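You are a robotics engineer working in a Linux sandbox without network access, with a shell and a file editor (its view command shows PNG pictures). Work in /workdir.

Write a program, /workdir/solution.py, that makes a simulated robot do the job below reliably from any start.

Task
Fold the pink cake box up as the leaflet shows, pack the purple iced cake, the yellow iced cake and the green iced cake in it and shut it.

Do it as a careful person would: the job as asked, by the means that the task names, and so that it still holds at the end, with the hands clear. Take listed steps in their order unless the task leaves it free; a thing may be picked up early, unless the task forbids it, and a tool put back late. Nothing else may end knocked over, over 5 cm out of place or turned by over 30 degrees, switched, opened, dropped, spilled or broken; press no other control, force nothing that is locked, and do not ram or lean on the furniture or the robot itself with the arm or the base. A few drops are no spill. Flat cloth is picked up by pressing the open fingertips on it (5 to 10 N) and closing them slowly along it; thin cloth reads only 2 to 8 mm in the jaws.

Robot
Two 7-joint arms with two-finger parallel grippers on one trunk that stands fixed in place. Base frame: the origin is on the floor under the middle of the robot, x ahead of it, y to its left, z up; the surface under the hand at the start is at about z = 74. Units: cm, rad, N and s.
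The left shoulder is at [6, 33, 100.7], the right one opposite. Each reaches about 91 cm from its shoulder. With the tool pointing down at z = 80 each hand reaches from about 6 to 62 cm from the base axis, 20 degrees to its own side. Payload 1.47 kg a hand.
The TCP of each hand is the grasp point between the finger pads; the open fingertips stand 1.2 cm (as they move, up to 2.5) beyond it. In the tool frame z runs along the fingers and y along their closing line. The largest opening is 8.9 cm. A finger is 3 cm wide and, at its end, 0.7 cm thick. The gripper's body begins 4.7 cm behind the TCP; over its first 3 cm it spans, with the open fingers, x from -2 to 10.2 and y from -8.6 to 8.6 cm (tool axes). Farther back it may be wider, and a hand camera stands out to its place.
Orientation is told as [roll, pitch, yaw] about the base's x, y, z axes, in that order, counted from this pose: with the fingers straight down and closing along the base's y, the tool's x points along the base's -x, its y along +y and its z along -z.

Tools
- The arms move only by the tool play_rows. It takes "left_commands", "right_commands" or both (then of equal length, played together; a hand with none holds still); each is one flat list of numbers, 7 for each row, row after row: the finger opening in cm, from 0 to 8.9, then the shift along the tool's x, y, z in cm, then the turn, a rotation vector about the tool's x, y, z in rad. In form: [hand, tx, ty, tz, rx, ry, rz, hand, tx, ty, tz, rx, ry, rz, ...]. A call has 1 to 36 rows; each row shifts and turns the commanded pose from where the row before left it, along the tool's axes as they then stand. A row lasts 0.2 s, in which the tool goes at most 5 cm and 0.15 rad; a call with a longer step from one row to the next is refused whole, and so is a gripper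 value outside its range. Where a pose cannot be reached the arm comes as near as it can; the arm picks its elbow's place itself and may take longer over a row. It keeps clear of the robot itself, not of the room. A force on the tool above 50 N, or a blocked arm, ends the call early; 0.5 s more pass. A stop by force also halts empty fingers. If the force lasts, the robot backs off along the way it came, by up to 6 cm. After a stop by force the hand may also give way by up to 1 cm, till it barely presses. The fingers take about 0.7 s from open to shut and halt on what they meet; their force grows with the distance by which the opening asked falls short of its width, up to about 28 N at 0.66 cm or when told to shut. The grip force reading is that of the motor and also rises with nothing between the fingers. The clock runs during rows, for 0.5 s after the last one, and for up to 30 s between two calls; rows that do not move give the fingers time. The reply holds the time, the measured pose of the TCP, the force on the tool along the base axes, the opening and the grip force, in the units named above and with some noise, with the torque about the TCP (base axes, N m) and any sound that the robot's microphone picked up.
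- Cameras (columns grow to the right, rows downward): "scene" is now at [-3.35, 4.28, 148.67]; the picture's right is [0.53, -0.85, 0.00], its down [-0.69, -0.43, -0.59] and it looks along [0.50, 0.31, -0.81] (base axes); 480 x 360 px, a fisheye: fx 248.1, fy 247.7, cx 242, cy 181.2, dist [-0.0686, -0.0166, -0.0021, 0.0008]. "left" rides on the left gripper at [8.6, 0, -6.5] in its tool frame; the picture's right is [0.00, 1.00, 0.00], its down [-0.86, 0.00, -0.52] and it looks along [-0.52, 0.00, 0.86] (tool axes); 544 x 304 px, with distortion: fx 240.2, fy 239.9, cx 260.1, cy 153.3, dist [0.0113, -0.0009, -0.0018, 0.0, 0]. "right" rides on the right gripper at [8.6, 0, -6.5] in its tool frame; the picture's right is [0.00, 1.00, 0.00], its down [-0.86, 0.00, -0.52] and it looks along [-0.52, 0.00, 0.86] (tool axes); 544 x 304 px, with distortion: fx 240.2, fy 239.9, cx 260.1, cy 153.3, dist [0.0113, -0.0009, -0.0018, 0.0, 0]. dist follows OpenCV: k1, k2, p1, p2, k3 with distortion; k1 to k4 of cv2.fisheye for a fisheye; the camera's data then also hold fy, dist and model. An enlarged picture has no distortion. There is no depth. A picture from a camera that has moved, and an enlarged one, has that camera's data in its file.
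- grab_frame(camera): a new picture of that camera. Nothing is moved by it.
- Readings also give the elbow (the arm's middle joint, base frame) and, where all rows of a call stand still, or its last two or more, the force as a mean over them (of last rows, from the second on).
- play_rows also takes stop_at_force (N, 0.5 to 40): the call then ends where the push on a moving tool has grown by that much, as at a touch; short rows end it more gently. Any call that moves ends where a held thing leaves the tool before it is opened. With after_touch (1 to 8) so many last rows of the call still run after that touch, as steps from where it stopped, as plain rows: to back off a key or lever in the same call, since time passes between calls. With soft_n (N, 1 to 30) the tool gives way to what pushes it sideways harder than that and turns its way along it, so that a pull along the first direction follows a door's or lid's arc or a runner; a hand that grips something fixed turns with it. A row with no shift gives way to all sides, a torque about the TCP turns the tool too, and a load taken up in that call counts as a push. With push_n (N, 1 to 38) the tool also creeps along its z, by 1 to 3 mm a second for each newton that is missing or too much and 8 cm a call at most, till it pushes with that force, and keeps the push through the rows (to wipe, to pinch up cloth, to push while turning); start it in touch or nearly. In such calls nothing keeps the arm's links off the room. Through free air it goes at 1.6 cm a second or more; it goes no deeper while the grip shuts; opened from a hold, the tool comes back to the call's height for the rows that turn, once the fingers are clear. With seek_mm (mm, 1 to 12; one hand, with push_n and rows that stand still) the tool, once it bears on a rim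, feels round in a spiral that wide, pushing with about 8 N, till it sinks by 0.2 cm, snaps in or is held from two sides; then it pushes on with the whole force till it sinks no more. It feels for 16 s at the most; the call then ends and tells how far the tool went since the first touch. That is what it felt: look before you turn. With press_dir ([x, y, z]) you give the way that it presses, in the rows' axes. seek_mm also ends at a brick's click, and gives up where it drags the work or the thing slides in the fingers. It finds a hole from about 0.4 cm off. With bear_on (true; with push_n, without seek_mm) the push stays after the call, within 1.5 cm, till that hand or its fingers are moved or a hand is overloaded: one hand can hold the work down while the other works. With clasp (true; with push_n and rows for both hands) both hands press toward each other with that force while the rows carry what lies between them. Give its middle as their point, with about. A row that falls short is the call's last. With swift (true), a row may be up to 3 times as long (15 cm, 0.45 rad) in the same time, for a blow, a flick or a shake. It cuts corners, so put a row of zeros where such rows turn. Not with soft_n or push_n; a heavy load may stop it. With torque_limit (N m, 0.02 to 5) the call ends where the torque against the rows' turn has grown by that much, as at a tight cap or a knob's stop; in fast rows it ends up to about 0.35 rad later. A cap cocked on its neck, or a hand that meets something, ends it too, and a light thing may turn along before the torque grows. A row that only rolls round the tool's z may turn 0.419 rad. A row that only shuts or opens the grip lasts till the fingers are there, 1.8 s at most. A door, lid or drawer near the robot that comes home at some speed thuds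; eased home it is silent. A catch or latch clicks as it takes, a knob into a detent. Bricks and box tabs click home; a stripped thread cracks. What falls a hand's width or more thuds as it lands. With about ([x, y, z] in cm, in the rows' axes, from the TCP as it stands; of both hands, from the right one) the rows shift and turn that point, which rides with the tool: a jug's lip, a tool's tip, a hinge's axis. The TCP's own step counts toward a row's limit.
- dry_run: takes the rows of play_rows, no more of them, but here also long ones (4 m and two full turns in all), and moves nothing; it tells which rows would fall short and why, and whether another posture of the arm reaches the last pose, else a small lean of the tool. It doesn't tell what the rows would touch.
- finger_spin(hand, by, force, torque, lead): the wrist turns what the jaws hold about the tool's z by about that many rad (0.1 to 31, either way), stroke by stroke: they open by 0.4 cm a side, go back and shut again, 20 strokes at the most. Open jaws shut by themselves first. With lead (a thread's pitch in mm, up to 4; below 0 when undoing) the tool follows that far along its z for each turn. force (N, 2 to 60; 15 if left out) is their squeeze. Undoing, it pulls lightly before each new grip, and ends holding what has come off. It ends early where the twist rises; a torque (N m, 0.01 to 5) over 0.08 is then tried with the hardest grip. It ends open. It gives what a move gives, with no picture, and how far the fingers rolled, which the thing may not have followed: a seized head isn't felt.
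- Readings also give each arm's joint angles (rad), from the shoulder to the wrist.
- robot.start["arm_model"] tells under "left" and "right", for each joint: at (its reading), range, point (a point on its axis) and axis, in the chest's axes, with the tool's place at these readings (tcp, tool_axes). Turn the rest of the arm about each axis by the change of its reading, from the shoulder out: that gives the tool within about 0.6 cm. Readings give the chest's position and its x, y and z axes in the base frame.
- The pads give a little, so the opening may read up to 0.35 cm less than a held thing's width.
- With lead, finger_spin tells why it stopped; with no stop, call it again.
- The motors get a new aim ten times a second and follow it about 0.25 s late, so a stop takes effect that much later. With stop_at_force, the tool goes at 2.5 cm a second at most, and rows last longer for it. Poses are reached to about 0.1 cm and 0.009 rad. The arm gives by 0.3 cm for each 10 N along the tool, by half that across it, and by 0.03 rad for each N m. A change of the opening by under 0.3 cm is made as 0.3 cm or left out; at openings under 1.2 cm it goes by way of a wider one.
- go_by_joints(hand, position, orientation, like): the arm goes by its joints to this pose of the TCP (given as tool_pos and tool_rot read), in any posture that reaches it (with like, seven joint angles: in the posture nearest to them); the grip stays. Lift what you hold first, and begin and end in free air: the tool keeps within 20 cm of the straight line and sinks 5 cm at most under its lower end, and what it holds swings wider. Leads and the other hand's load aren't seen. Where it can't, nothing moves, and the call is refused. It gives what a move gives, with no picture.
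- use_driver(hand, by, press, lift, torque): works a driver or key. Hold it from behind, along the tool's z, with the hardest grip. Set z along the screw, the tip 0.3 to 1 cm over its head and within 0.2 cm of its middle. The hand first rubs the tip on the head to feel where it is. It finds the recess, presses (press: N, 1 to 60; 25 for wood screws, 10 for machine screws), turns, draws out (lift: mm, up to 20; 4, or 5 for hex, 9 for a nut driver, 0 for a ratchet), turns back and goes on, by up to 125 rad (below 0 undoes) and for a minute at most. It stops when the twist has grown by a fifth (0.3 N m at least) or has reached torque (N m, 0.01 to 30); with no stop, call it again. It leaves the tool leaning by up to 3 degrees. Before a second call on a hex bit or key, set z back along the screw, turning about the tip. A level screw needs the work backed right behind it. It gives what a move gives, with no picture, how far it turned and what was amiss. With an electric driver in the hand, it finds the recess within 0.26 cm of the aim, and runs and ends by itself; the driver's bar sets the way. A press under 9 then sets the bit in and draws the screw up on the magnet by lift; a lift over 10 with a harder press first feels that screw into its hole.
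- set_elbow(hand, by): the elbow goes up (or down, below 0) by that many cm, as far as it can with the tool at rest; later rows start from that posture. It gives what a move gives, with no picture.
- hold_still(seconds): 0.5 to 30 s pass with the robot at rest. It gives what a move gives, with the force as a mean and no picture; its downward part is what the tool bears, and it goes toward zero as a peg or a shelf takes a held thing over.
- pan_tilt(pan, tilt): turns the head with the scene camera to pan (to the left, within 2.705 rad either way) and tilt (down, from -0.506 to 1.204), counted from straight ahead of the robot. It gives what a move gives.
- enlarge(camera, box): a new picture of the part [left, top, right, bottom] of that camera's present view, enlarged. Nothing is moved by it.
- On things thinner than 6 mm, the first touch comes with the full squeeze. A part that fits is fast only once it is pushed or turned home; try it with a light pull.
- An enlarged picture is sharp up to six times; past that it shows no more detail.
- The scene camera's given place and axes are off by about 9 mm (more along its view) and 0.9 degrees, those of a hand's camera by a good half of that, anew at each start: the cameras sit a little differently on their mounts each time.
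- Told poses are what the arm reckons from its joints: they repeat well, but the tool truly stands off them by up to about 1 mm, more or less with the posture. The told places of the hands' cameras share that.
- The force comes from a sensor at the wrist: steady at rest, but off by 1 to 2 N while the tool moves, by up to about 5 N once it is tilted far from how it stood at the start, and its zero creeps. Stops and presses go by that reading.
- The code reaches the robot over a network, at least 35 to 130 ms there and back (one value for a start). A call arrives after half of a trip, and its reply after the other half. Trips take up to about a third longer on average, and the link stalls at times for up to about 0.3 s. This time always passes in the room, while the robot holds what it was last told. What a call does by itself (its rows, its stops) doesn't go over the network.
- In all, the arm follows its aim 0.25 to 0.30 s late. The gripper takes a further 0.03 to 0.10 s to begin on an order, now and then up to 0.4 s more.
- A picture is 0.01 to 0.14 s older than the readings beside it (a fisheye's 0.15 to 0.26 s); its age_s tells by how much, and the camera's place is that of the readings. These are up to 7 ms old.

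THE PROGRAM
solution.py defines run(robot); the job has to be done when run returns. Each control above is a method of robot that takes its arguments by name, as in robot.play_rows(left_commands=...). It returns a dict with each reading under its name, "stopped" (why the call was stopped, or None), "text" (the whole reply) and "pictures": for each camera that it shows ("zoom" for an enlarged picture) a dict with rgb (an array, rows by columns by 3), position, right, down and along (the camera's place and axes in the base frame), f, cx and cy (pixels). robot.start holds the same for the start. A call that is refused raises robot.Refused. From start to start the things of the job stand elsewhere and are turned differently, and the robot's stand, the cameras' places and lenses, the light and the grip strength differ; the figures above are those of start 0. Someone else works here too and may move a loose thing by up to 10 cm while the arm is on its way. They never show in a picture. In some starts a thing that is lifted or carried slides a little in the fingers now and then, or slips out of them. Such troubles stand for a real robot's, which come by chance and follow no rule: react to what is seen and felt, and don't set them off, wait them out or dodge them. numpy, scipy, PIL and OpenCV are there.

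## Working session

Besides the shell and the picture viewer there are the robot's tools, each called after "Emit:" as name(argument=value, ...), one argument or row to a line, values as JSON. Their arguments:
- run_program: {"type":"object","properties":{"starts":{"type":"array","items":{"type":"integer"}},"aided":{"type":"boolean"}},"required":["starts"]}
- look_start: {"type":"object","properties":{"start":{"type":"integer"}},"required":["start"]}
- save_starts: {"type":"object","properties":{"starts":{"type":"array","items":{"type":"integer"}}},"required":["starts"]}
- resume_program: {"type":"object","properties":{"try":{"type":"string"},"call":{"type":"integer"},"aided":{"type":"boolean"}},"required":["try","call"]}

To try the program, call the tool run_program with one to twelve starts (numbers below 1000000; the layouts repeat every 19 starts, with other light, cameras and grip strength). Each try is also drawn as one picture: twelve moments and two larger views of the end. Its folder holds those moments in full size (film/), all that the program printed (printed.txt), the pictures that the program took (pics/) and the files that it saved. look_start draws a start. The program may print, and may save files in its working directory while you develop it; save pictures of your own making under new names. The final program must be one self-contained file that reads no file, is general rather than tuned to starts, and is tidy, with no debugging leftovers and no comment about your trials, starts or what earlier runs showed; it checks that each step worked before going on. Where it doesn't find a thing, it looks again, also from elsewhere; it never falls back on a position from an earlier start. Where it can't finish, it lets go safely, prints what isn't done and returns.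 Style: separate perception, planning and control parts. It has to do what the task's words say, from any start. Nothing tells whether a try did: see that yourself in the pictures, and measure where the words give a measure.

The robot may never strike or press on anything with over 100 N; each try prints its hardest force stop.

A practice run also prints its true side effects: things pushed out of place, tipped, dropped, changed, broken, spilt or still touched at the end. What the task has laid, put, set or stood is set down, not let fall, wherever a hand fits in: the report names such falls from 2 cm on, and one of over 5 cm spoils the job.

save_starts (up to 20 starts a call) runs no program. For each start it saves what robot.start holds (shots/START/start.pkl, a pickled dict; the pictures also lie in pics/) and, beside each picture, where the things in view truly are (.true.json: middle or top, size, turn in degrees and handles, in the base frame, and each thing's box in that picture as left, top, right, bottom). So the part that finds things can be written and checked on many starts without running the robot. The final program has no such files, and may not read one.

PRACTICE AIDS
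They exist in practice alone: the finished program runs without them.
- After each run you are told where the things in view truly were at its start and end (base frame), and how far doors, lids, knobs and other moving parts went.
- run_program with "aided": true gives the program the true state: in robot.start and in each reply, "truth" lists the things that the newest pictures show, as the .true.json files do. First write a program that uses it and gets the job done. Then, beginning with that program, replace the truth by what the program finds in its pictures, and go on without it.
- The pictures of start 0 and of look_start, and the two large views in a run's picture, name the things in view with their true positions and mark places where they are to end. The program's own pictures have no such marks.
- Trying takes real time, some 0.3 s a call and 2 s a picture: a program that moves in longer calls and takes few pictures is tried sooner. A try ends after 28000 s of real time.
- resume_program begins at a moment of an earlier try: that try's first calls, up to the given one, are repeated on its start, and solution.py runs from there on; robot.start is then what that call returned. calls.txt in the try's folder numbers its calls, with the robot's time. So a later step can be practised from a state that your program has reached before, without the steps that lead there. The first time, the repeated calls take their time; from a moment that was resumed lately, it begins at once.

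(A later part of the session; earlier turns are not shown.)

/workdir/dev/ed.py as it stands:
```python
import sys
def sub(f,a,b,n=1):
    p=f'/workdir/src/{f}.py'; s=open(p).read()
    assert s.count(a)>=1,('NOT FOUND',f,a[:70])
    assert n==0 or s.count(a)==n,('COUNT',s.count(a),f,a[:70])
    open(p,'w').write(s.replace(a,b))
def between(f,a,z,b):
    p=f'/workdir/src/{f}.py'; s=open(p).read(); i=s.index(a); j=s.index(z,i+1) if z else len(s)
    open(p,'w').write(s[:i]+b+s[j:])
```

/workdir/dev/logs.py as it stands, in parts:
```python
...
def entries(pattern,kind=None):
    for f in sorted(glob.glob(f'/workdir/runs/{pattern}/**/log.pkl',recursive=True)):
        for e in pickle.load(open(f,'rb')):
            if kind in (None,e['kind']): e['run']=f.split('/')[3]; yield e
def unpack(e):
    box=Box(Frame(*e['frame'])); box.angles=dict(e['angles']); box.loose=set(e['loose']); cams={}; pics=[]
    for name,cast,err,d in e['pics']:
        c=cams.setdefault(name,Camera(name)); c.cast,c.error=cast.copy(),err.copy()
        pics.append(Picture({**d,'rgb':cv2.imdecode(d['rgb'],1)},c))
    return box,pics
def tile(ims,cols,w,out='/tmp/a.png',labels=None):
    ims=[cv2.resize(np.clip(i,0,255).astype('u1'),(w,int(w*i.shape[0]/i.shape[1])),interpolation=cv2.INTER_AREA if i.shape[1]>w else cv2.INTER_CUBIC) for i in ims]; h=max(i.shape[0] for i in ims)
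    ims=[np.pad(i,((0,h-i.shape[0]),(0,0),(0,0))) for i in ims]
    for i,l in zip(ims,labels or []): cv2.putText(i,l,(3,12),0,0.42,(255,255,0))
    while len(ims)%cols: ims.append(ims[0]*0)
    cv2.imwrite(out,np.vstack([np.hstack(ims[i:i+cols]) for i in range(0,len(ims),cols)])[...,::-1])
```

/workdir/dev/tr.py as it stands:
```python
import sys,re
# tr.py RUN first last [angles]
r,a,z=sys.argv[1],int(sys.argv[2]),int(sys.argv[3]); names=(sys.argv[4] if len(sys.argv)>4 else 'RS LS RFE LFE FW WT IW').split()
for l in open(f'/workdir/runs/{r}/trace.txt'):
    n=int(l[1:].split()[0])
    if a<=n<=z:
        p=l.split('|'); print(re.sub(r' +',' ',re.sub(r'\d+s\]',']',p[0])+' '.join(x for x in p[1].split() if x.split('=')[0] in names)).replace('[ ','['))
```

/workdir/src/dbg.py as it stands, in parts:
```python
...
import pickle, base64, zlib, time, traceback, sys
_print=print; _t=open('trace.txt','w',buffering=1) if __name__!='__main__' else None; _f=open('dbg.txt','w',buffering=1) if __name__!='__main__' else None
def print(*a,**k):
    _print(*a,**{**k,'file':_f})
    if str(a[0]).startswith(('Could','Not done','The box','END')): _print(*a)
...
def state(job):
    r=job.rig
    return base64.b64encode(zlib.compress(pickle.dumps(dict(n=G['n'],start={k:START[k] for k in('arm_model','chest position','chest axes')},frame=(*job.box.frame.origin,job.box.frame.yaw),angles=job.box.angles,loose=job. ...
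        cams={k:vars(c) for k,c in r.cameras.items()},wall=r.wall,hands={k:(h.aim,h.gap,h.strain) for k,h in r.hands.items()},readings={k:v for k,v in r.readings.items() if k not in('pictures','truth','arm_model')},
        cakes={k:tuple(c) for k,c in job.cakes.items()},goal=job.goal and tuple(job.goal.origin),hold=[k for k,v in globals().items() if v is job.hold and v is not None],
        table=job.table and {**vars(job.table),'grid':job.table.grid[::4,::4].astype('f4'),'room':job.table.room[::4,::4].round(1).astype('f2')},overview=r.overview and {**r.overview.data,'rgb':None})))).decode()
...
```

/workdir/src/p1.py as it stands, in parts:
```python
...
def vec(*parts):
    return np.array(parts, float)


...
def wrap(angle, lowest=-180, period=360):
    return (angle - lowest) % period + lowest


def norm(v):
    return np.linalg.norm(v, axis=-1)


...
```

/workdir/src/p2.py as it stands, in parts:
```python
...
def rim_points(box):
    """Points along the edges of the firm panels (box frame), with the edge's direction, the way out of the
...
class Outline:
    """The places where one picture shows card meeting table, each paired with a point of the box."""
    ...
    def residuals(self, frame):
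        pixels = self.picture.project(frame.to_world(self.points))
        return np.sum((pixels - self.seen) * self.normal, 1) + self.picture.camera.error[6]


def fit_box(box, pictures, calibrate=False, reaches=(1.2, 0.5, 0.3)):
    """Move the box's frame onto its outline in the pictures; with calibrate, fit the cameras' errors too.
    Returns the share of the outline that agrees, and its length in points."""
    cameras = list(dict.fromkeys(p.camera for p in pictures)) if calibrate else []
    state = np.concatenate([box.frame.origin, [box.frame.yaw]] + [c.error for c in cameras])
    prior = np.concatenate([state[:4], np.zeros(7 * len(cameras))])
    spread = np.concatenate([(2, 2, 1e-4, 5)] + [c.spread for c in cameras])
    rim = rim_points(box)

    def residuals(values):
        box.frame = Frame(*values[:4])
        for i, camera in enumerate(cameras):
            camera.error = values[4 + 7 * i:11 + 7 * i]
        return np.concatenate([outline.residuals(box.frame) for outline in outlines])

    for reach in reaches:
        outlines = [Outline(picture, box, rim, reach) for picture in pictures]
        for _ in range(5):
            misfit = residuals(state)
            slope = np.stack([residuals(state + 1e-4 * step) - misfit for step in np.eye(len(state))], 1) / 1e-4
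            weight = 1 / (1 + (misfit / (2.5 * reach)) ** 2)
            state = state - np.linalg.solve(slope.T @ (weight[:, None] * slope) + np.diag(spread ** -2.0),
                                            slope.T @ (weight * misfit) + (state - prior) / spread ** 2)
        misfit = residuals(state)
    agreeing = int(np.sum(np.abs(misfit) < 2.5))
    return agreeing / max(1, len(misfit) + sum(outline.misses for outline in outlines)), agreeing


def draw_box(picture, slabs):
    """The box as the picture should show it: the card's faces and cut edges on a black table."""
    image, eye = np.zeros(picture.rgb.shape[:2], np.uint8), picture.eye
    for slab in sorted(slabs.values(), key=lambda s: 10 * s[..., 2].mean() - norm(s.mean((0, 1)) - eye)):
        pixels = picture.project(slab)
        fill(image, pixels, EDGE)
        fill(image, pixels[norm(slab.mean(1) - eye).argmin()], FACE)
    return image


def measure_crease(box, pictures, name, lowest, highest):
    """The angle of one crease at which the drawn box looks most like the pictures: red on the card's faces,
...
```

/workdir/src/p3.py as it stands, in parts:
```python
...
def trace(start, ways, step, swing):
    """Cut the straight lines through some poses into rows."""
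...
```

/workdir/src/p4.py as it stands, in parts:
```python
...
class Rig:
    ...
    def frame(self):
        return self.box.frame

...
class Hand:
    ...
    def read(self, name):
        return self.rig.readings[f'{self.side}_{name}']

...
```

```bash
cd /workdir; python3 dev/d.py '062_start31' 8 9 full | cut -c1-170; python3 dev/d.py '062_start33' 11 11 full | cut -c1-170
```

```text
##### 062_start31
STEP 8 [359 584s] raise the front wall
   fit [364 591s] rs 0.79/152 at [41.45 7.73 73.99] -3.7 err [-0.05 -0.07] -1.7
   fit [376 619s] rs 0.97/88 at [41.45 7.99 73.99] -3.9 err [-0.05 0.09] -1.9
   crease front wall 42.5 true 41.0
   = RS=80 LS=80 RFE=86 LFE=90 RBE=86 LBE=82 FW=41 WT=6 IW=1
STEP 9 [376 619s] roll the inner wall over the ears
   fit [390 646s] rs 0.85/117 at [41.3 7.96 73.99] -4.4 err [-0.2 0.06] -2.4
   Could not roll the inner wall over the ears: the wall jams
   STOP [397 660s] stopped in row 2 (right hand): the held thing left the tool
   SHORT [400 665s] left [-0.56 0.07 -1.41] 0.022 [0.251, 0.169, 0.065, 2.501, 1.203, 0.675, -0.796]
   fit [408 670s] lrs 0.87/115 at [41.48 8.03 73.99] -3.8 err [-0.02 0.13] -1.8
   hold [414 684s] [-0.33 -1.12 31.7 ] [-0.78 0.15 0. ]
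   fit [428 706s] rs 0.95/108 at [41.45 7.99 73.99] -3.8 err [-0.05 0.09] -1.8
   STOP [431 712s] stopped in row 5 (right hand): the held thing left the tool
   FORCE [437 723s] right [-13.8, -17.6, 37.7]
   SHORT [439 729s] right [-0.03 0.08 -1.59] 0.022 [1.033, 0.239, -0.253, 2.084, 0.099, 0.819, 0.799]
   Could not roll the inner wall over the ears: the tabs did not click home
   SHORT [442 734s] left [-0.69 0.12 -1.47] 0.024 [0.234, 0.175, 0.072, 2.496, 1.196, 0.682, -0.803]
   fit [450 740s] lrs 0.93/125 at [41.42 8.18 73.99] -4.7 err [0.02 0.08] -1.7
   fit [450 740s] lrs 0.93/126 at [41.42 8.18 73.99] -4.7 err [0.02 0.08] -1.7
   hold [455 752s] [-1.64 0.37 30.6 ] [-0.62 0.14 0. ]
   fit [469 776s] rs 0.92/104 at [41.4 8.13 73.99] -4.8 err [-0.1 0.13] -1.8
   FORCE [477 792s] right [-11.5, -18.8, 35.4]
   SHORT [479 797s] right [-0.04 0.15 -1.55] 0.014 [1.065, 0.243, -0.278, 2.077, 0.098, 0.824, 0.824]
   Could not roll the inner wall over the ears: the tabs did not click home
   SHORT [482 803s] left [-0.58 0.19 -1.42] 0.019 [0.22, 0.175, 0.08, 2.492, 1.178, 0.691, -0.805]
   fit [490 809s] lrs 0.90/121 at [41.43 8.23 73.99] -4.9 err [-0.07 0.13] -1.9
   hold [496 822s] [-0.8 -1.17 29.7 ] [-0.65 0.14 0. ]
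   fit [510 848s] rs 0.90/102 at [41.43 8.21 73.99] -5.0 err [-0.07 0.11] -2.0
   FORCE [518 863s] right [-12.1, -17.4, 35.9]
   SHORT [520 869s] right [-0.09 0.09 -1.68] 0.021 [1.033, 0.243, -0.243, 2.082, 0.086, 0.817, 0.843]
   Could not roll the inner wall over the ears: the tabs did not click home
   SHORT [523 874s] left [-0.58 0.15 -1.39] 0.025 [0.211, 0.178, 0.089, 2.487, 1.164, 0.693, -0.798]
   = RS=88 LS=87 RFE=86 LFE=90 RBE=86 LBE=81 FW=52 WT=33 IW=2
   Not done: roll the inner wall over the ears, fold the near wing, fold the far wing, fold the flap, raise the back wall, pack the purple cake, pack the yellow cake, pac
   END [524 876s] real 962
##### 062_start33
STEP 11 [401 706s] fold the far wing
   SHORT [403 712s] right [-1.1 -0.44 -3.25] 0.049 [0.759, 0.995, 0.131, 1.311, 1.058, 0.529, 0.028]
   fit [411 718s] lrs 0.83/205 at [47.1 11.97 73.99] -5.2 err [-0. -0.03] -1.2
   hold [417 732s] [-3.47 0.59 29.9 ] [-0.08 -0.87 0. ]
   fit [421 736s] ls 0.88/253 at [47.08 12.19 73.99] -5.1 err [-0.12 0.09] -1.1
   Could not fold the far wing: the edge slipped off the pad
   SHORT [429 753s] right [-0.16 -0.74 -2.82] 0.04 [0.841, 0.897, 0.262, 1.504, 1.379, 0.061, -0.337]
   fit [437 762s] lrs 0.82/202 at [47.12 12.02 73.99] -5.2 err [-0.08 -0.08] -1.2
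   hold [443 775s] [-3.95 0.35 29.4 ] [ 0.13 -0.88 0. ]
   fit [447 780s] ls 0.89/216 at [47.15 12.27 73.99] -5.2 err [-0.05 0.07] -1.2
   crease far wing -1.0 true 0.3
   Could not fold the far wing: the edge slipped off the pad
   SHORT [455 798s] right [-0.03 -0.78 -2.84] 0.038 [0.824, 0.902, 0.286, 1.506, 1.342, 0.049, -0.318]
   fit [463 806s] lrs 0.83/200 at [47.18 12.11 73.99] -5.2 err [-0.02 -0.09] -1.2
   hold [469 820s] [-4.38 0.71 29.6 ] [ 0.09 -0.84 0. ]
   fit [473 824s] ls 0.91/220 at [47.19 12.3 73.99] -5.2 err [-0.11 0.1 ] -1.2
   crease far wing -1.5 true 0.4
   Could not fold the far wing: the edge slipped off the pad
   SHORT [481 842s] right [-0.02 -0.74 -2.69] 0.039 [0.822, 0.899, 0.284, 1.51, 1.34, 0.052, -0.314]
   fit [489 850s] lrs 0.81/199 at [47.19 12.12 73.99] -5.1 err [-0.11 -0.08] -1.1
   hold [495 864s] [-3.9 -1.26 30.4 ] [ 0.08 -0.82 0. ]
   fit [499 868s] ls 0.90/215 at [47.21 12.36 73.99] -5.1 err [-0.09 0.06] -1.1
   crease far wing -1.5 true 0.5
   fit [515 907s] ls 0.83/203 at [47.21 12.28 73.99] -4.9 err [-0.09 -0.02] -0.9
   crease far wing 95.0 true 93.8
   = RS=90 LS=90 RFE=90 LFE=90 RBE=86 LBE=84 FW=89 WT=81 IW=98 LW=92 RW=94
```

```bash
cd /workdir && python3 dev/tr.py 062_start31 377 399 | cut -c1-150; echo; python3 dev/tr.py 062_start32 340 420 | grep -A22 "10.9" | cut -c1-150 | tail -22; grep "fit" runs/062_start31/dbg.txt | awk '{print $2,$4,$5,$10,$NF}' | tail -42 | head -30 | paste - - - - -
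```

```text
[377 ] r 2 [0.19 -12.19 12.16] d [0.15 0.04 -0.1 ] g 0.0 22.7 F [-0.49 -0.13 0.1 ] RS=80 LS=80 RFE=86 LFE=90 FW=41 WT=6 IW=1
[379 ] r 2 [10.94 -2.95 3.97] d [0.04 0.05 0.02] g 0.0 22.4 F [-0.19 -0.11 0.5 ] RS=80 LS=80 RFE=86 LFE=90 FW=41 WT=6 IW=1
[380 ] r 13 [10.92 -3.1 3.97] d [0.02 -0.1 0.02] g 0.0 22.2 F [-0.49 -0.13 0.1 ] RS=89 LS=80 RFE=86 LFE=90 FW=41 WT=6 IW=1
[381 ] r 2 [10.88 -3.05 10.96] d [-0.02 -0.05 -0.04] g 0.0 22.8 F [-0.47 -0.43 0. ] RS=89 LS=80 RFE=86 LFE=90 FW=41 WT=6 IW=1
[383 ] r 2 [-10.87 -2.94 3.99] d [0.03 0.06 0.04] g 0.0 22.3 F [-0.38 -0.33 0.3 ] RS=89 LS=80 RFE=86 LFE=90 FW=41 WT=6 IW=1
[384 ] r 13 [-10.86 -2.94 4.02] d [0.04 0.06 0.07] g 0.0 22.5 F [-0.39 -0.23 0.2 ] RS=89 LS=87 RFE=86 LFE=90 FW=41 WT=6 IW=1
[385 ] r 2 [-10.91 -2.99 11.06] d [-0.01 0.01 0.06] g 0.0 22.7 F [-0.28 -0.32 0.4 ] RS=89 LS=87 RFE=86 LFE=90 FW=41 WT=6 IW=1
[386 ] r 2 [-10.92 -3. 11.08] d [-0.02 -0. 0.08] g 4.41 0.1 F [-0.38 -0.33 0. ] RS=89 LS=87 RFE=86 LFE=90 FW=41 WT=6 IW=1
[391 ] r 2 [0.05 -18.8 3.34] d [0.05 0.02 0.01] g 4.41 0.2 F [-0.78 -0.26 0.4 ] RS=89 LS=87 RFE=86 LFE=90 FW=41 WT=6 IW=1
[392 ] r 21 [-0.02 -7.49 6.19] d [-0.02 0.02 0.06] g 4.37 0.1 F [-0.16 -1.82 -0.3 ] RS=88 LS=87 RFE=90 LFE=90 FW=90 WT=9 IW=4
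[393 ] r 5 [-0.02 -5.88 5.68] d [-0.02 -0.05 0.12] g 4.45 0.3 F [-1.3 -4.01 2.4 ] RS=88 LS=87 RFE=90 LFE=90 FW=91 WT=23 IW=12
[394 ] r 4 [-0.01 -5.4 4.96] d [-0.01 -0.43 0.31] g 4.56 4.1 F [-3.82 -10.42 7.7 ] RS=87 LS=87 RFE=102 LFE=102 FW=91 WT=40 IW=12
[395 ] r 4 [-0.02 -5.33 3.96] d [-0.02 -0.56 0.37] g 4.71 7.8 F [-4.24 -11.46 10.3 ] RS=87 LS=87 RFE=105 LFE=105 FW=91 WT=63 IW=12
[396 ] r 5 [0.02 -5.11 3.45] d [0.02 0.11 0.79] g 4.52 3.7 F [-5.67 -8.55 17.7 ] RS=88 LS=88 RFE=107 LFE=107 FW=91 WT=79 IW=14
[397 ] r 7 [0.02 -5.05 3.67] d [0.02 0.18 -3. ] g 4.37 0.4 F [-0.55 -1.95 3.4 ] RS=89 LS=89 RFE=100 LFE=100 FW=91 WT=81 IW=8
[398 ] r 6 [0. -5.3 6.44] d [0. -0.08 -0.22] g 4.33 0.5 F [-0.69 -1.46 0.9 ] RS=89 LS=87 RFE=88 LFE=91 FW=73 WT=50 IW=1
[399 ] r 3 [-0. -7.41 15.96] d [-0.02 0.01 -0.02] g 4.33 0.2 F [-0.48 -0.34 0.1 ] RS=89 LS=87 RFE=86 LFE=91 FW=52 WT=42 IW=2

[382 ] l 1 [-4.72 30.2 17.98] d [0.03 -0.03 -0.02] g 3.0 0.1 F [0.04 -0.6 0.1 ] RS=92 LS=90 RFE=90 LFE=90 FW=89 WT=81 IW=98
[389 ] r 1 [-2.01 17.43 11.97] d [-0.01 -0.07 -0.03] g 0.0 21.3 F [1.34 0.89 -0.8 ] RS=92 LS=90 RFE=90 LFE=90 FW=89 WT=81 IW=98
[390 ] r 24 [-1.98 17.56 1.48] d [0.02 0.06 -0.02] g 0.0 21.2 F [1.54 0.91 -0.7 ] RS=92 LS=90 RFE=90 LFE=90 FW=89 WT=81 IW=98
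[391 ] r 8 [-1.97 17.56 0.81] d [0.03 0.06 0.81] g 0.0 20.8 F [1.43 1. 0.8 ] RS=92 LS=90 RFE=90 LFE=90 FW=89 WT=81 IW=98
[392 ] r 4 [-1.93 17.67 0.67] d [0.05 0.1 -0.13] g 0.0 20.7 F [-0.83 -2.46 11.6 ] RS=92 LS=90 RFE=90 LFE=90 FW=89 WT=81 IW=98
[393 ] r 5 [-1.93 17.66 0.68] d [0.05 0.51 0.01] g 0.0 20.5 F [-3.83 -5.58 29.6 ] RS=92 LS=90 RFE=90 LFE=90 FW=89 WT=81 IW=98
[394 ] r 5 [-1.93 17.66 0.69] d [0.02 0.41 0.01] g 0.0 20.7 F [-2.71 0.11 30. ] RS=92 LS=90 RFE=90 LFE=90 FW=89 WT=81 IW=98
[399 ] l 21 [11.02 18.96 1.04] d [0.05 -0.04 0.08] g 3.0 0.2 F [-0.05 -0.71 0. ] RS=92 LS=90 RFE=90 LFE=90 FW=89 WT=81 IW=98
[400 ] l 7 [10.98 18.89 0.39] d [0.01 -0.11 0.73] g 3.0 0.2 F [-0.96 -0.67 1.4 ] RS=92 LS=90 RFE=90 LFE=90 FW=89 WT=81 IW=98
[401 ] l 5 [10.14 19.1 0.46] d [0.47 0.1 0.12] g 3.15 4.6 F [7.75 -0.47 -0.3 ] RS=92 LS=90 RFE=90 LFE=90 FW=89 WT=81 IW=98
[402 ] l 4 [10.01 19.1 0.96] d [0.55 0.1 0.22] g 3.18 5.4 F [9.84 -0.23 -1.5 ] RS=92 LS=90 RFE=90 LFE=90 FW=89 WT=81 IW=98
[403 ] l 4 [9.87 19.1 1.5 ] d [0.58 0.1 0.2 ] g 3.15 4.6 F [9.75 -0.34 -0.6 ] RS=92 LS=90 RFE=90 LFE=90 FW=89 WT=81 IW=98
[404 ] l 4 [9.57 19.11 2.12] d [0.62 0.11 0.29] g 3.15 4.7 F [9.28 -0.87 0.2 ] RS=92 LS=90 RFE=90 LFE=90 FW=89 WT=81 IW=98
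[405 ] l 4 [9.12 19.11 2.72] d [0.69 0.11 0.5 ] g 3.15 4.6 F [9.64 -0.24 3.1 ] RS=92 LS=90 RFE=90 LFE=90 FW=89 WT=81 IW=98
[406 ] l 4 [8.67 19.1 3.13] d [0.78 0.1 0.64] g 3.15 5.4 F [9.68 -0.84 5.9 ] RS=92 LS=90 RFE=90 LFE=90 FW=89 WT=81 IW=98
[407 ] l 16 [11.02 19.06 0.51] d [0.03 0.06 0.02] g 3.0 0.3 F [0.03 -0.5 1.1 ] RS=92 LS=90 RFE=90 LFE=90 FW=89 WT=81 IW=98
[408 ] l 15 [4.67 19.09 1.78] d [0.22 0.09 0.23] g 3.03 0.8 F [1.65 -0.69 3.5 ] RS=92 LS=90 RFE=90 LFE=90 FW=89 WT=81 IW=98
[409 ] l 2 [4.49 19.1 1.42] d [0.17 0.1 0.18] g 3.0 0.5 F [0.71 -0.05 4. ] RS=92 LS=90 RFE=90 LFE=90 FW=89 WT=81 IW=98
[411 ] l 17 [7.11 19.03 10.25] d [0.03 0.03 -0.01] g 3.0 0.1 F [-0.06 -0.61 -0.4 ] RS=92 LS=90 RFE=90 LFE=90 FW=89 WT=81 IW=98
[416 ] r 7 [-2.02 17.65 1.98] d [-0.13 -0.89 -2.72] g 0.0 20.7 F [1.23 0.99 -0.7 ] RS=92 LS=90 RFE=90 LFE=90 FW=89 WT=81 IW=98
[417 ] r 3 [-2.69 14.15 10.49] d [-0.06 -0.03 -0.03] g 0.0 21.2 F [1.03 1.07 -1.1 ] RS=92 LS=90 RFE=90 LFE=90 FW=89 WT=81 IW=98
[418 ] l 1 [-4.72 30.16 17.98] d [0.01 -0.07 -0.02] g 3.0 0.0 F [0.15 -0.69 0.1 ] RS=92 LS=90 RFE=90 LFE=90 FW=89 WT=81 IW=98
[105 lrs 0.88/367 -128.8 -0.8	[119 lrs 0.97/400 -97.4 -0.4	[119 lrs 0.97/401 -97.4 -0.4	[127 lrs 0.96/361 -97.3 -0.3	[141 lrs 0.18/68 -52.8 9.2
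[141 lrs 0.96/400 -62.0 0.0	[141 lrs 0.97/398 -62.0 -0.0	[149 lrs 0.90/366 -62.0 -0.0	[163 lrs 0.96/404 -33.3 -0.3	[163 lrs 0.96/403 -33.3 -0.3
[171 lrs 0.90/375 -33.3 -0.3	[185 lrs 0.96/388 -7.8 -0.8	[185 lrs 0.95/384 -7.8 -0.8	[193 lrs 0.93/387 -7.8 -0.8	[207 lrs 0.96/388 -1.9 -0.9
[207 lrs 0.96/389 -1.9 -0.9	[225 llrrs 0.96/1006 -3.6 -2.6	[233 lrs 0.69/272 -3.5 -2.5	[244 rs 0.82/221 -3.7 -2.7	[260 rs 0.89/174 -4.1 -2.1
[271 lrs 0.72/232 -4.0 -2.0	[281 ls 0.74/196 -3.7 -1.7	[299 ls 0.83/151 -3.7 -1.7	[304 ls 0.75/164 -3.6 -1.6	[311 ls 0.87/172 -3.7 -1.7
[315 ls 0.56/92 -3.6 -1.6	[322 ls 0.88/158 -3.7 -1.7	[332 lrs 0.83/220 -3.6 -1.6	[341 rs 0.89/143 -3.8 -1.8	[348 rs 0.86/172 -3.7 -1.7
```

```bash
cd /workdir && grep -A1 "fit.*l.*l.*s " runs/062_start31/dbg.txt | cut -c1-250; cat > /tmp/c2.py <<'EOF'
exec(open('/workdir/dev/logs.py').read())
for e in entries('062_start31','fit'):
    if e['n']==225:
        box,ps=unpack(e); print(box.frame.origin,box.frame.yaw,e['truth']['pink cake box'])
        for p in ps:
            b,_=unpack(e); r=fit_box(b,[p]); print(p.camera.name,p.eye,r,b.frame.origin,round(b.frame.yaw,2))
        fit_box(box,ps,True,e['reaches']); ims=[]
        for p in ps:
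            im=p.rgb.copy(); o=Outline(p,box,rim_points(box),0.5); res=o.residuals(box.frame)
            for q,r in zip(o.seen,res): cv2.circle(im,tuple(np.round(q).astype(int)),2,(0,255,0) if abs(r)<1 else (255,255,0) if abs(r)<2.5 else (255,0,0),-1)
            ims.append(im); print(len(res),np.std(res))
        tile(ims,3,460)
EOF
python3 /tmp/c2.py; grep -h -B0 "fit.* llrrs" runs/062*/dbg.txt | awk '{print $4,$5,$(NF-2),$(NF-1),$NF}' | paste - - - -
```

```text
    fit [24 39s] lllsls 0.97/1111 at [43.07 19.57 73.99] -128.4 err [0.17 0.07] -0.4
       l [-0.23  0.07  0.28] [-0.1  -0.41 -0.35  0.04] [-0.   -0.02] r [0. 0. 0.] [0. 0. 0. 0.] [0. 0.] s [-0.62 -0.27  0.49] [-0.12 -0.31 -0.1   0.12] [-0.01  0.  ]
--
    fit [35 56s] lllslrrsss 0.97/1928 at [43.02 19.64 73.99] -128.8 err [0.12 0.14] -0.8
       l [-0.24 -0.17  0.67] [ 0.02 -0.4  -0.25 -0.2 ] [-0.   -0.02] r [ 0.09 -0.27  0.2 ] [-0.13  0.66  0.14 -0.05] [ 0.   -0.04] s [-0.38 -0.35  0.12] [-0.48 -0.33 -0.19  0.19] [-0.03  0.01]
--
    fit [225 321s] llrrs 0.96/1006 at [41.28  7.9  73.99] -3.6 err [-0.02  0.1 ] -2.6
       l [-0.11 -0.96  2.16] [ 0.43 -0.34 -0.2  -0.29] [-0.   -0.02] r [-0.31 -1.36  1.55] [0.51 0.43 0.16 0.12] [ 0.01 -0.04] s [-0.32 -0.13 -1.45] [-0.21  0.95 -0.27 -0.22] [-0.02  0.01]
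[41.31  7.81 73.99] -1.8972158625883297 {'name': 'pink cake box', 'centre': [41.3, 7.8, 74.2], 'size': [17.3, 13.3, 0.3], 'yaw': -1.0, 'tilt': 0, 'foot_top_z': [74.0, 74.3]}
left [41.53 -2.14 98.84] (0.9943181818181818, 175) [41.48  8.06 73.99] -1.82
left [41.5  28.81 98.79] (0.978494623655914, 182) [41.45  7.91 73.99] -1.9
right [27.1   8.2  99.14] (0.8884120171673819, 207) [41.28  7.89 73.99] -2.01
right [55.89  8.46 99.12] (0.9324324324324325, 207) [41.27  7.92 73.99] -1.85
scene [ -2.91   1.66 148.41] (0.9497907949790795, 227) [41.27  7.76 73.99] -1.96
173 0.43117610794118827
186 0.630832814066929
224 0.9277738930433217
218 0.8678607776861901
240 0.8254306085829756
llrrs 0.96/1024 [0.01 0.11] -0.6			awk: cmd. line:1: (FILENAME=- FNR=2) fatal: attempt to access field -1
```

View /tmp/a.png

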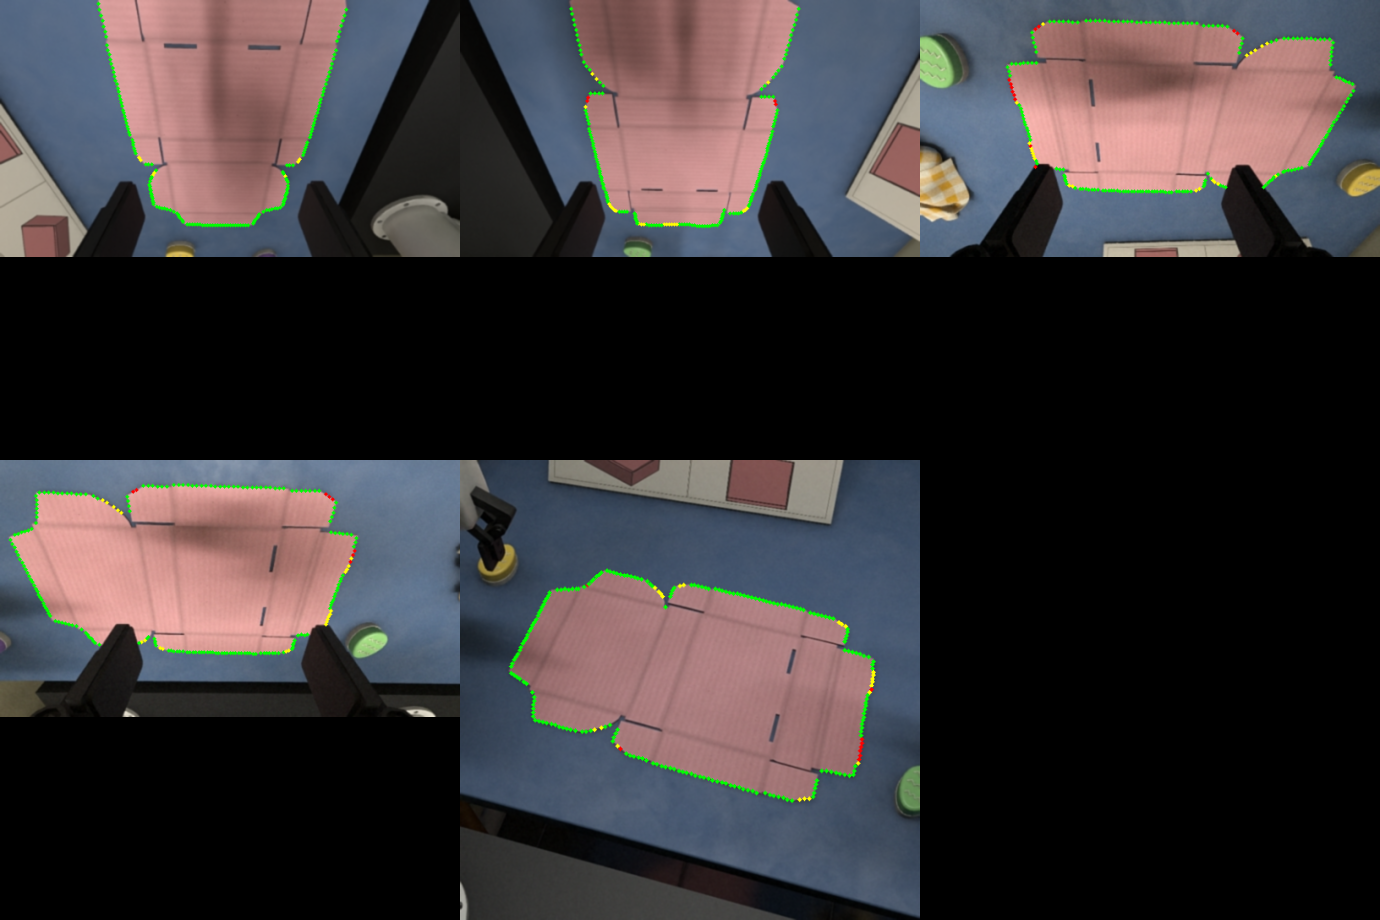

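```bash
cd /workdir && nproc && cat > dev/cal.py <<'EOF'
exec(open('/workdir/dev/logs.py').read())
import os; from multiprocessing import Pool
cv2.setNumThreads(1)
src=open('/workdir/src/p2.py').read(); i=src.index('def fit_box'); src=src[i:src.index('def draw_box')]
src=src.replace("(misfit / (2.5 * reach)) ** 2)","(misfit / (2.5 * reach)) ** 2) * (W if calibrate else 1)").replace("np.zeros(7 * len(cameras))])","KEEP*state[4:]])").replace("[c.spread for c in cameras]","[c.spread*SP for c in cameras]")
exec(src)
def true_frame(e):
    t=e['truth']; c=t['pink cake box']; return vec(*c['centre'][:2]),c['yaw']
V=[(1,0,1),(.2,0,1),(.05,0,1),(.015,0,1),(.2,1,.4),(.05,1,.5)]
def one(run):
    global W,KEEP,SP
    es=list(entries(run,'fit')); cal=[e for e in es if e['calibrate']]
    later=[e for e in es if e['n']>cal[-1]['n']][1::6]; out=[]
    for w,keep,sp in V:
        err={}; W=w
        for k,e in enumerate(cal[-2:]):
            KEEP,SP=(keep,sp) if k else (0,1)
            box,ps=unpack(e)
            for p in ps:
                if p.camera.name in err: p.camera.error=err[p.camera.name].copy()
            fit_box(box,ps,True,(1,.5,.3)); err.update({p.camera.name:p.camera.error for p in ps})
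        r=[]
        for e in later:
            box,ps=unpack(e)
            for p in ps: p.camera.error=err[p.camera.name]
            s,n=fit_box(box,ps); c,y=true_frame(e); r.append([*(box.frame.origin[:2]-c),wrap(box.frame.yaw-y),s])
        out.append(np.r_[np.mean(r,0),np.sqrt(np.mean(np.square(r),0))[:2]])
    return out
if __name__=='__main__':
    runs=[d.split('/')[3] for d in sorted(glob.glob('/workdir/runs/062*/log.pkl')+glob.glob('/workdir/runs/05[78]*/log.pkl'))]
    R=np.array(Pool(os.cpu_count()).map(one,runs)); pickle.dump((runs,R),open('/tmp/cal.pkl','wb'))
    for k,v in enumerate(V): print(v,'mean',R[:,k,:4].mean(0),'rms',np.sqrt((R[:,k,4:]**2).mean(0)),'yaw rms',np.sqrt((R[:,k,2]**2).mean()).round(2),'max',np.abs(R[:,k,:3]).max(0))
EOF
OMP_NUM_THREADS=1 OPENBLAS_NUM_THREADS=1 timeout 570 python3 dev/cal.py
```

```text
2
(1, 0, 1) mean [-0.03  0.   -0.28  0.87] rms [0.11 0.08] yaw rms 0.85 max [0.2  0.13 2.01]
(0.2, 0, 1) mean [-0.03  0.01 -0.18  0.89] rms [0.09 0.07] yaw rms 0.5 max [0.17 0.13 1.06]
(0.05, 0, 1) mean [-0.02  0.01 -0.08  0.89] rms [0.08 0.07] yaw rms 0.28 max [0.16 0.13 0.49]
(0.015, 0, 1) mean [-0.02  0.01 -0.    0.87] rms [0.09 0.09] yaw rms 0.28 max [0.12 0.14 0.66]
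(0.2, 1, 0.4) mean [-0.01  0.01 -0.05  0.89] rms [0.08 0.07] yaw rms 0.24 max [0.17 0.14 0.46]
(0.05, 1, 0.5) mean [-0.01  0.01 -0.03  0.89] rms [0.08 0.07] yaw rms 0.22 max [0.17 0.15 0.41]
```

```bash
cd /workdir && cat > /tmp/e5.py <<'EOF'
exec(open('/workdir/dev/ed.py').read())
sub('p2',"weight = 1 / (1 + (misfit / (2.5 * reach)) ** 2)","weight = trust / (1 + (misfit / (2.5 * reach)) ** 2)")
sub('p2',"    rim = rim_points(box)\n","    rim = rim_points(box)\n    trust = 0.05 if calibrate else 1.0      # neighbouring points err alike, and must not outvote the mounts\n")
EOF
python3 /tmp/e5.py; cat > dev/roll.py <<'EOF'
import re,glob,sys,numpy as np
for d in sorted(sum([glob.glob('/workdir/runs/'+p) for p in sys.argv[1:]],[])):
    dbg=open(d+'/dbg.txt').read()
    st={int(m[1]):int(m[2]) for m in re.finditer(r'STEP (\d+) \[(\d+)',dbg)}
    if 9 not in st: continue
    ends=re.findall(r'\n   = (.*)',dbg)
    A=lambda s,k:(re.search(r'\b'+k+r'=(-?\d+)',s) or [0,'0'])[1]
    tr=[l for l in open(d+'/trace.txt') if st[9]<int(re.match(r'\[(\d+)',l)[1])<=st.get(10,9999)]
    i=[k for k,l in enumerate(tr) if ' r 21 ' in l or ' r 22 ' in l or ' r 20 ' in l][0]
    F=[np.linalg.norm(np.array(re.search(r' F \[(.*?)\]',l)[1].split(),float)).round() for l in tr[i+1:i+7]]
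    fit=re.search(r'STEP 9 .*\n\s+fit.* err (\[.*)',dbg)
    print(d[-11:],'folded',A(ends[3],'LS'),A(ends[3],'RS'),'before',A(ends[8],'LS'),A(ends[8],'RS'),'nudged',A(tr[i-1],'LS'),A(tr[i-1],'RS'),'ears',A(tr[i-1],'LFE'),A(tr[i-1],'RFE'),'->',A(tr[i+2],'LFE'),A(tr[i+2],'RFE'),'F',*map(int,F),'| err',fit and fit[1],dbg.count('Could not roll'))
EOF
python3 dev/roll.py '057*' '058*' '062*'; python3 dev/tr.py 062_start33 421 428 | cut -c1-90;python3 dev/tr.py 062_start33 499 507 | cut -c1-90; grep -c "" /dev/null; grep -h "^\[42[5-7]\|^\[50[3-5]" runs/062_start33/trace.txt | grep -o "RW=[0-9]*" | paste -s
```

```text
/057_start0 folded 87 91 before 81 83 nudged 87 91 ears 87 88 -> 94 94 F 5 10 13 3 3 3 | err [0.07 0.05] 0.7 1
/057_start1 folded 88 90 before 81 87 nudged 88 91 ears 88 87 -> 92 92 F 5 11 14 4 4 3 | err [-0.14  0.11] -1.3 0
057_start15 folded 87 88 before 80 82 nudged 87 88 ears 88 87 -> 95 95 F 4 12 3 10 3 2 | err [-0.01  0.07] -0.3 0
057_start16 folded 88 92 before 81 82 nudged 88 92 ears 85 88 -> 90 90 F 4 7 6 3 4 6 | err [-0.04 -0.16] -0.0 0
/057_start2 folded 88 90 before 82 82 nudged 88 88 ears 88 87 -> 92 92 F 3 9 6 3 3 5 | err [0.   0.07] -0.3 0
/057_start3 folded 88 91 before 82 85 nudged 87 90 ears 86 89 -> 93 93 F 6 10 9 3 3 6 | err [-0.04  0.05] 1.0 0
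/057_start4 folded 88 91 before 81 82 nudged 88 91 ears 87 88 -> 91 91 F 4 7 6 4 4 6 | err [ 0.01 -0.12] -0.1 0
/057_start5 folded 89 89 before 82 81 nudged 90 86 ears 87 86 -> 92 92 F 4 6 5 3 5 5 | err [-0.21 -0.04] -1.1 0
/057_start6 folded 88 89 before 82 84 nudged 88 90 ears 88 87 -> 96 96 F 3 11 3 9 3 4 | err [-0.33  0.08] -1.8 0
/057_start9 folded 87 89 before 80 80 nudged 88 89 ears 87 85 -> 91 91 F 5 7 6 4 4 6 | err [-0.12 -0.04] -1.0 0
058_start10 folded 90 90 before 84 82 nudged 90 76 ears 88 88 -> 112 99 F 3 9 10 8 2 5 | err [-0.16  0.01] -1.0 1
058_start11 folded 87 89 before 80 82 nudged 87 79 ears 86 88 -> 110 98 F 4 8 8 8 2 5 | err [-0.   -0.01] 0.1 0
058_start13 folded 86 91 before 80 82 nudged 87 92 ears 87 88 -> 91 91 F 4 10 13 3 3 3 | err [ 0.04 -0.09] -1.4 0
058_start14 folded 87 90 before 81 82 nudged 87 91 ears 88 87 -> 93 93 F 4 11 8 4 3 5 | err [0.09 0.04] -0.3 0
058_start15 folded 87 90 before 80 82 nudged 84 90 ears 87 88 -> 98 103 F 3 11 9 4 6 2 | err [-0.01  0.03] 0.0 0
058_start17 folded 88 90 before 81 84 nudged 75 86 ears 88 85 -> 100 124 F 7 9 11 14 2 4 | err [-0.01 -0.01] -1.6 4
058_start18 folded 87 90 before 81 87 nudged 88 91 ears 87 87 -> 90 90 F 6 8 6 3 4 6 | err [-0.21 -0.11] -0.6 0
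/058_start5 folded 89 91 before 82 86 nudged 90 90 ears 87 87 -> 91 91 F 2 9 2 6 2 3 | err [-0.27  0.03] -0.3 0
/058_start7 folded 87 89 before 80 83 nudged 84 89 ears 88 88 -> 99 104 F 3 11 10 4 7 2 | err [0.03 0.05] -0.4 0
/058_start8 folded 87 89 before 81 81 nudged 88 89 ears 86 89 -> 90 91 F 3 8 7 4 4 8 | err [-0.08 -0.12] -0.1 0
062_start10 folded 87 89 before 81 81 nudged 87 89 ears 87 86 -> 92 92 F 4 9 7 5 3 7 | err [-0.02  0.04] -0.5 0
062_start17 folded 88 89 before 82 82 nudged 89 89 ears 93 86 -> 94 94 F 7 11 8 5 2 6 | err [-0.03 -0.02] -1.1 0
062_start26 folded 89 92 before 84 84 nudged 90 92 ears 86 89 -> 93 93 F 4 8 6 3 3 6 | err [-0.01 -0.1 ] -0.2 0
062_start27 folded 88 91 before 81 81 nudged 88 91 ears 88 87 -> 91 91 F 5 11 8 4 4 8 | err [-0.12 -0.08] -1.0 0
062_start30 folded 88 89 before 82 81 nudged 88 90 ears 86 90 -> 100 100 F 5 12 10 3 4 4 | err [0.28 0.08] 1.3 0
062_start31 folded 87 88 before 80 80 nudged 87 89 ears 90 86 -> 102 102 F 5 14 16 20 4 2 | err [-0.2   0.06] -2.4 4
062_start32 folded 88 91 before 85 86 nudged 88 92 ears 85 88 -> 90 90 F 4 6 4 4 5 7 | err [-0.27 -0.09] -0.2 0
062_start33 folded 88 88 before 80 85 nudged 88 89 ears 88 85 -> 92 92 F 3 7 6 3 2 3 | err [-0.3 -0. ] -1.9 0
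062_start34 folded 88 92 before 82 88 nudged 88 92 ears 88 88 -> 92 91 F 4 10 7 4 3 4 | err [-0.33 -0.07] -1.4 0
062_start37 folded 88 90 before 82 83 nudged 89 90 ears 88 87 -> 90 90 F 2 5 9 1 2 3 | err [-0.25 -0.07] -0.1 0
[422 ] l 21 [10.87 18.94 1.07] d [-0.1 -0.06 0.11] g 3.0 0.0 F [-0.1 -0.01 0. ] RS=90 LS=9
[423 ] l 7 [10.89 18.88 0.37] d [-0.08 -0.12 0.71] g 3.0 0.1 F [-1.29 -0.12 1.7 ] RS=90 LS
[424 ] l 5 [9.84 19.06 0.37] d [0.17 0.06 0.05] g 3.08 1.3 F [3.2 0.19 -0.1 ] RS=90 LS=90 
[425 ] l 4 [9.69 19.06 0.85] d [0.43 0.06 0.12] g 3.16 3.9 F [8.35 0.95 -0.8 ] RS=90 LS=90
[426 ] l 4 [8.98 19.08 1.25] d [-0.02 0.08 -0.03] g 3.0 0.0 F [0.06 0.41 0.5 ] RS=90 LS=90
[427 ] l 7 [9.13 19.05 5.19] d [0.13 0.05 -0.09] g 3.0 0.0 F [-0.22 0.18 0.1 ] RS=90 LS=90
[428 ] l 3 [9.96 19.11 15.17] d [-0.03 0.05 0.06] g 3.0 0.1 F [-0.23 0.38 0.2 ] RS=90 LS=9
[500 ] l 21 [10.85 18.94 1.07] d [-0.12 -0.06 0.11] g 3.0 0.1 F [-0.22 0.18 0.2 ] RS=90 LS
[501 ] l 7 [10.82 18.89 0.39] d [-0.16 -0.11 0.73] g 3.0 0.0 F [-0.98 -0.29 1.6 ] RS=90 LS
[502 ] l 5 [9.79 19.03 0.37] d [0.1 0.03 0.03] g 3.08 1.7 F [3.01 0.07 0.6 ] RS=90 LS=90 R
[503 ] l 4 [9.68 19.02 0.95] d [0.4 0.02 0.07] g 3.16 3.7 F [7.09 0.44 -1. ] RS=90 LS=90 R
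[504 ] l 4 [9.46 19.01 1.58] d [0.51 0.01 0.2 ] g 3.2 4.6 F [8.94 -0.1 -1.1 ] RS=90 LS=90 
[505 ] l 4 [9.16 19.01 2.15] d [0.59 0.01 0.27] g 3.2 4.4 F [9.52 0.15 0.9 ] RS=90 LS=90 R
[506 ] l 4 [8.72 19. 2.69] d [0.63 0. 0.42] g 3.2 5.1 F [9.55 -0.15 3.5 ] RS=90 LS=90 RFE=
[507 ] l 4 [8.27 18.99 3.09] d [0.71 -0.01 0.56] g 3.16 4.0 F [8.75 -0.12 5.2 ] RS=90 LS=9
0
RW=8	RW=10	RW=21	RW=32
```

```bash
cd /workdir && cat > /tmp/c3.py <<'EOF'
exec(open('/workdir/dev/logs.py').read())
import re
for run in ('062_start31','058_start17','057_start0','058_start10','062_start32'):
    dbg=open(f'/workdir/runs/{run}/dbg.txt').read(); st={int(m[1]):int(m[2]) for m in re.finditer(r'STEP (\d+) \[(\d+)',dbg)}
    for e in entries(run,'fit'):
        if st[9]<e['n']<=st.get(10,9999):
            box,ps=unpack(e); fit_box(box,ps)
            box.angles.update({'front wall':50,'wall top':35,'inner wall':0})
            out=[]
            for k in range(2):
                for name,lo,hi in (('front wall',20,96),('inner wall',-34,140)):
                    box.angles[name]=measure_crease(box,ps,name,lo,hi)
                out+=[box.angles['front wall'],35+box.angles['inner wall']]
            t=e['truth']; print(run,e['n'],''.join(p.camera.name[0] for p in ps),*out,'true',t['front wall']['now'],round(t['wall top']['now']+t['inner wall']['now']))
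EOF
python3 /tmp/c3.py
```

```text
062_start31 390 rs 24.0 35.0 24.0 35.0 true 40.6 7
062_start31 408 lrs 54.0 38.0 52.0 41.5 true 51.7 43
062_start31 428 rs 53.5 35.5 53.0 36.5 true 51.6 43
062_start31 450 lrs 50.0 35.5 50.0 35.5 true 51.7 34
062_start31 450 lrs 50.0 36.0 49.5 36.5 true 51.7 34
062_start31 469 rs 48.5 36.0 48.0 37.0 true 51.5 34
062_start31 490 lrs 50.5 35.5 50.0 36.5 true 51.7 34
062_start31 510 rs 48.5 36.0 48.5 36.0 true 51.5 34
058_start17 349 rs 25.0 33.5 26.0 32.0 true 40.8 7
058_start17 374 lrs 85.5 36.5 84.5 38.0 true 52.1 102
058_start17 394 rs 52.5 106.0 51.0 107.5 true 51.7 102
058_start17 415 lrs 85.5 36.5 84.5 38.5 true 52.1 103
058_start17 434 rs 53.0 107.0 51.5 107.5 true 51.9 103
058_start17 455 lrs 85.0 37.0 84.0 39.0 true 52.2 104
058_start17 475 rs 52.5 106.0 50.5 105.5 true 51.8 104
057_start0 334 rs 24.5 32.5 26.0 30.0 true 41.9 3
057_start0 360 lrs 95.5 90.5 93.0 91.5 true 89.5 179
057_start0 379 rs 92.0 76.5 91.5 77.5 true 89.5 179
058_start10 347 rs 25.0 33.5 25.5 32.5 true 35.5 15
058_start10 373 lrs 94.5 92.0 91.5 96.0 true 89.5 179
058_start10 392 rs 89.5 98.0 89.5 98.0 true 89.5 179
062_start32 326 rs 26.5 28.0 29.5 22.5 true 42.1 3
```

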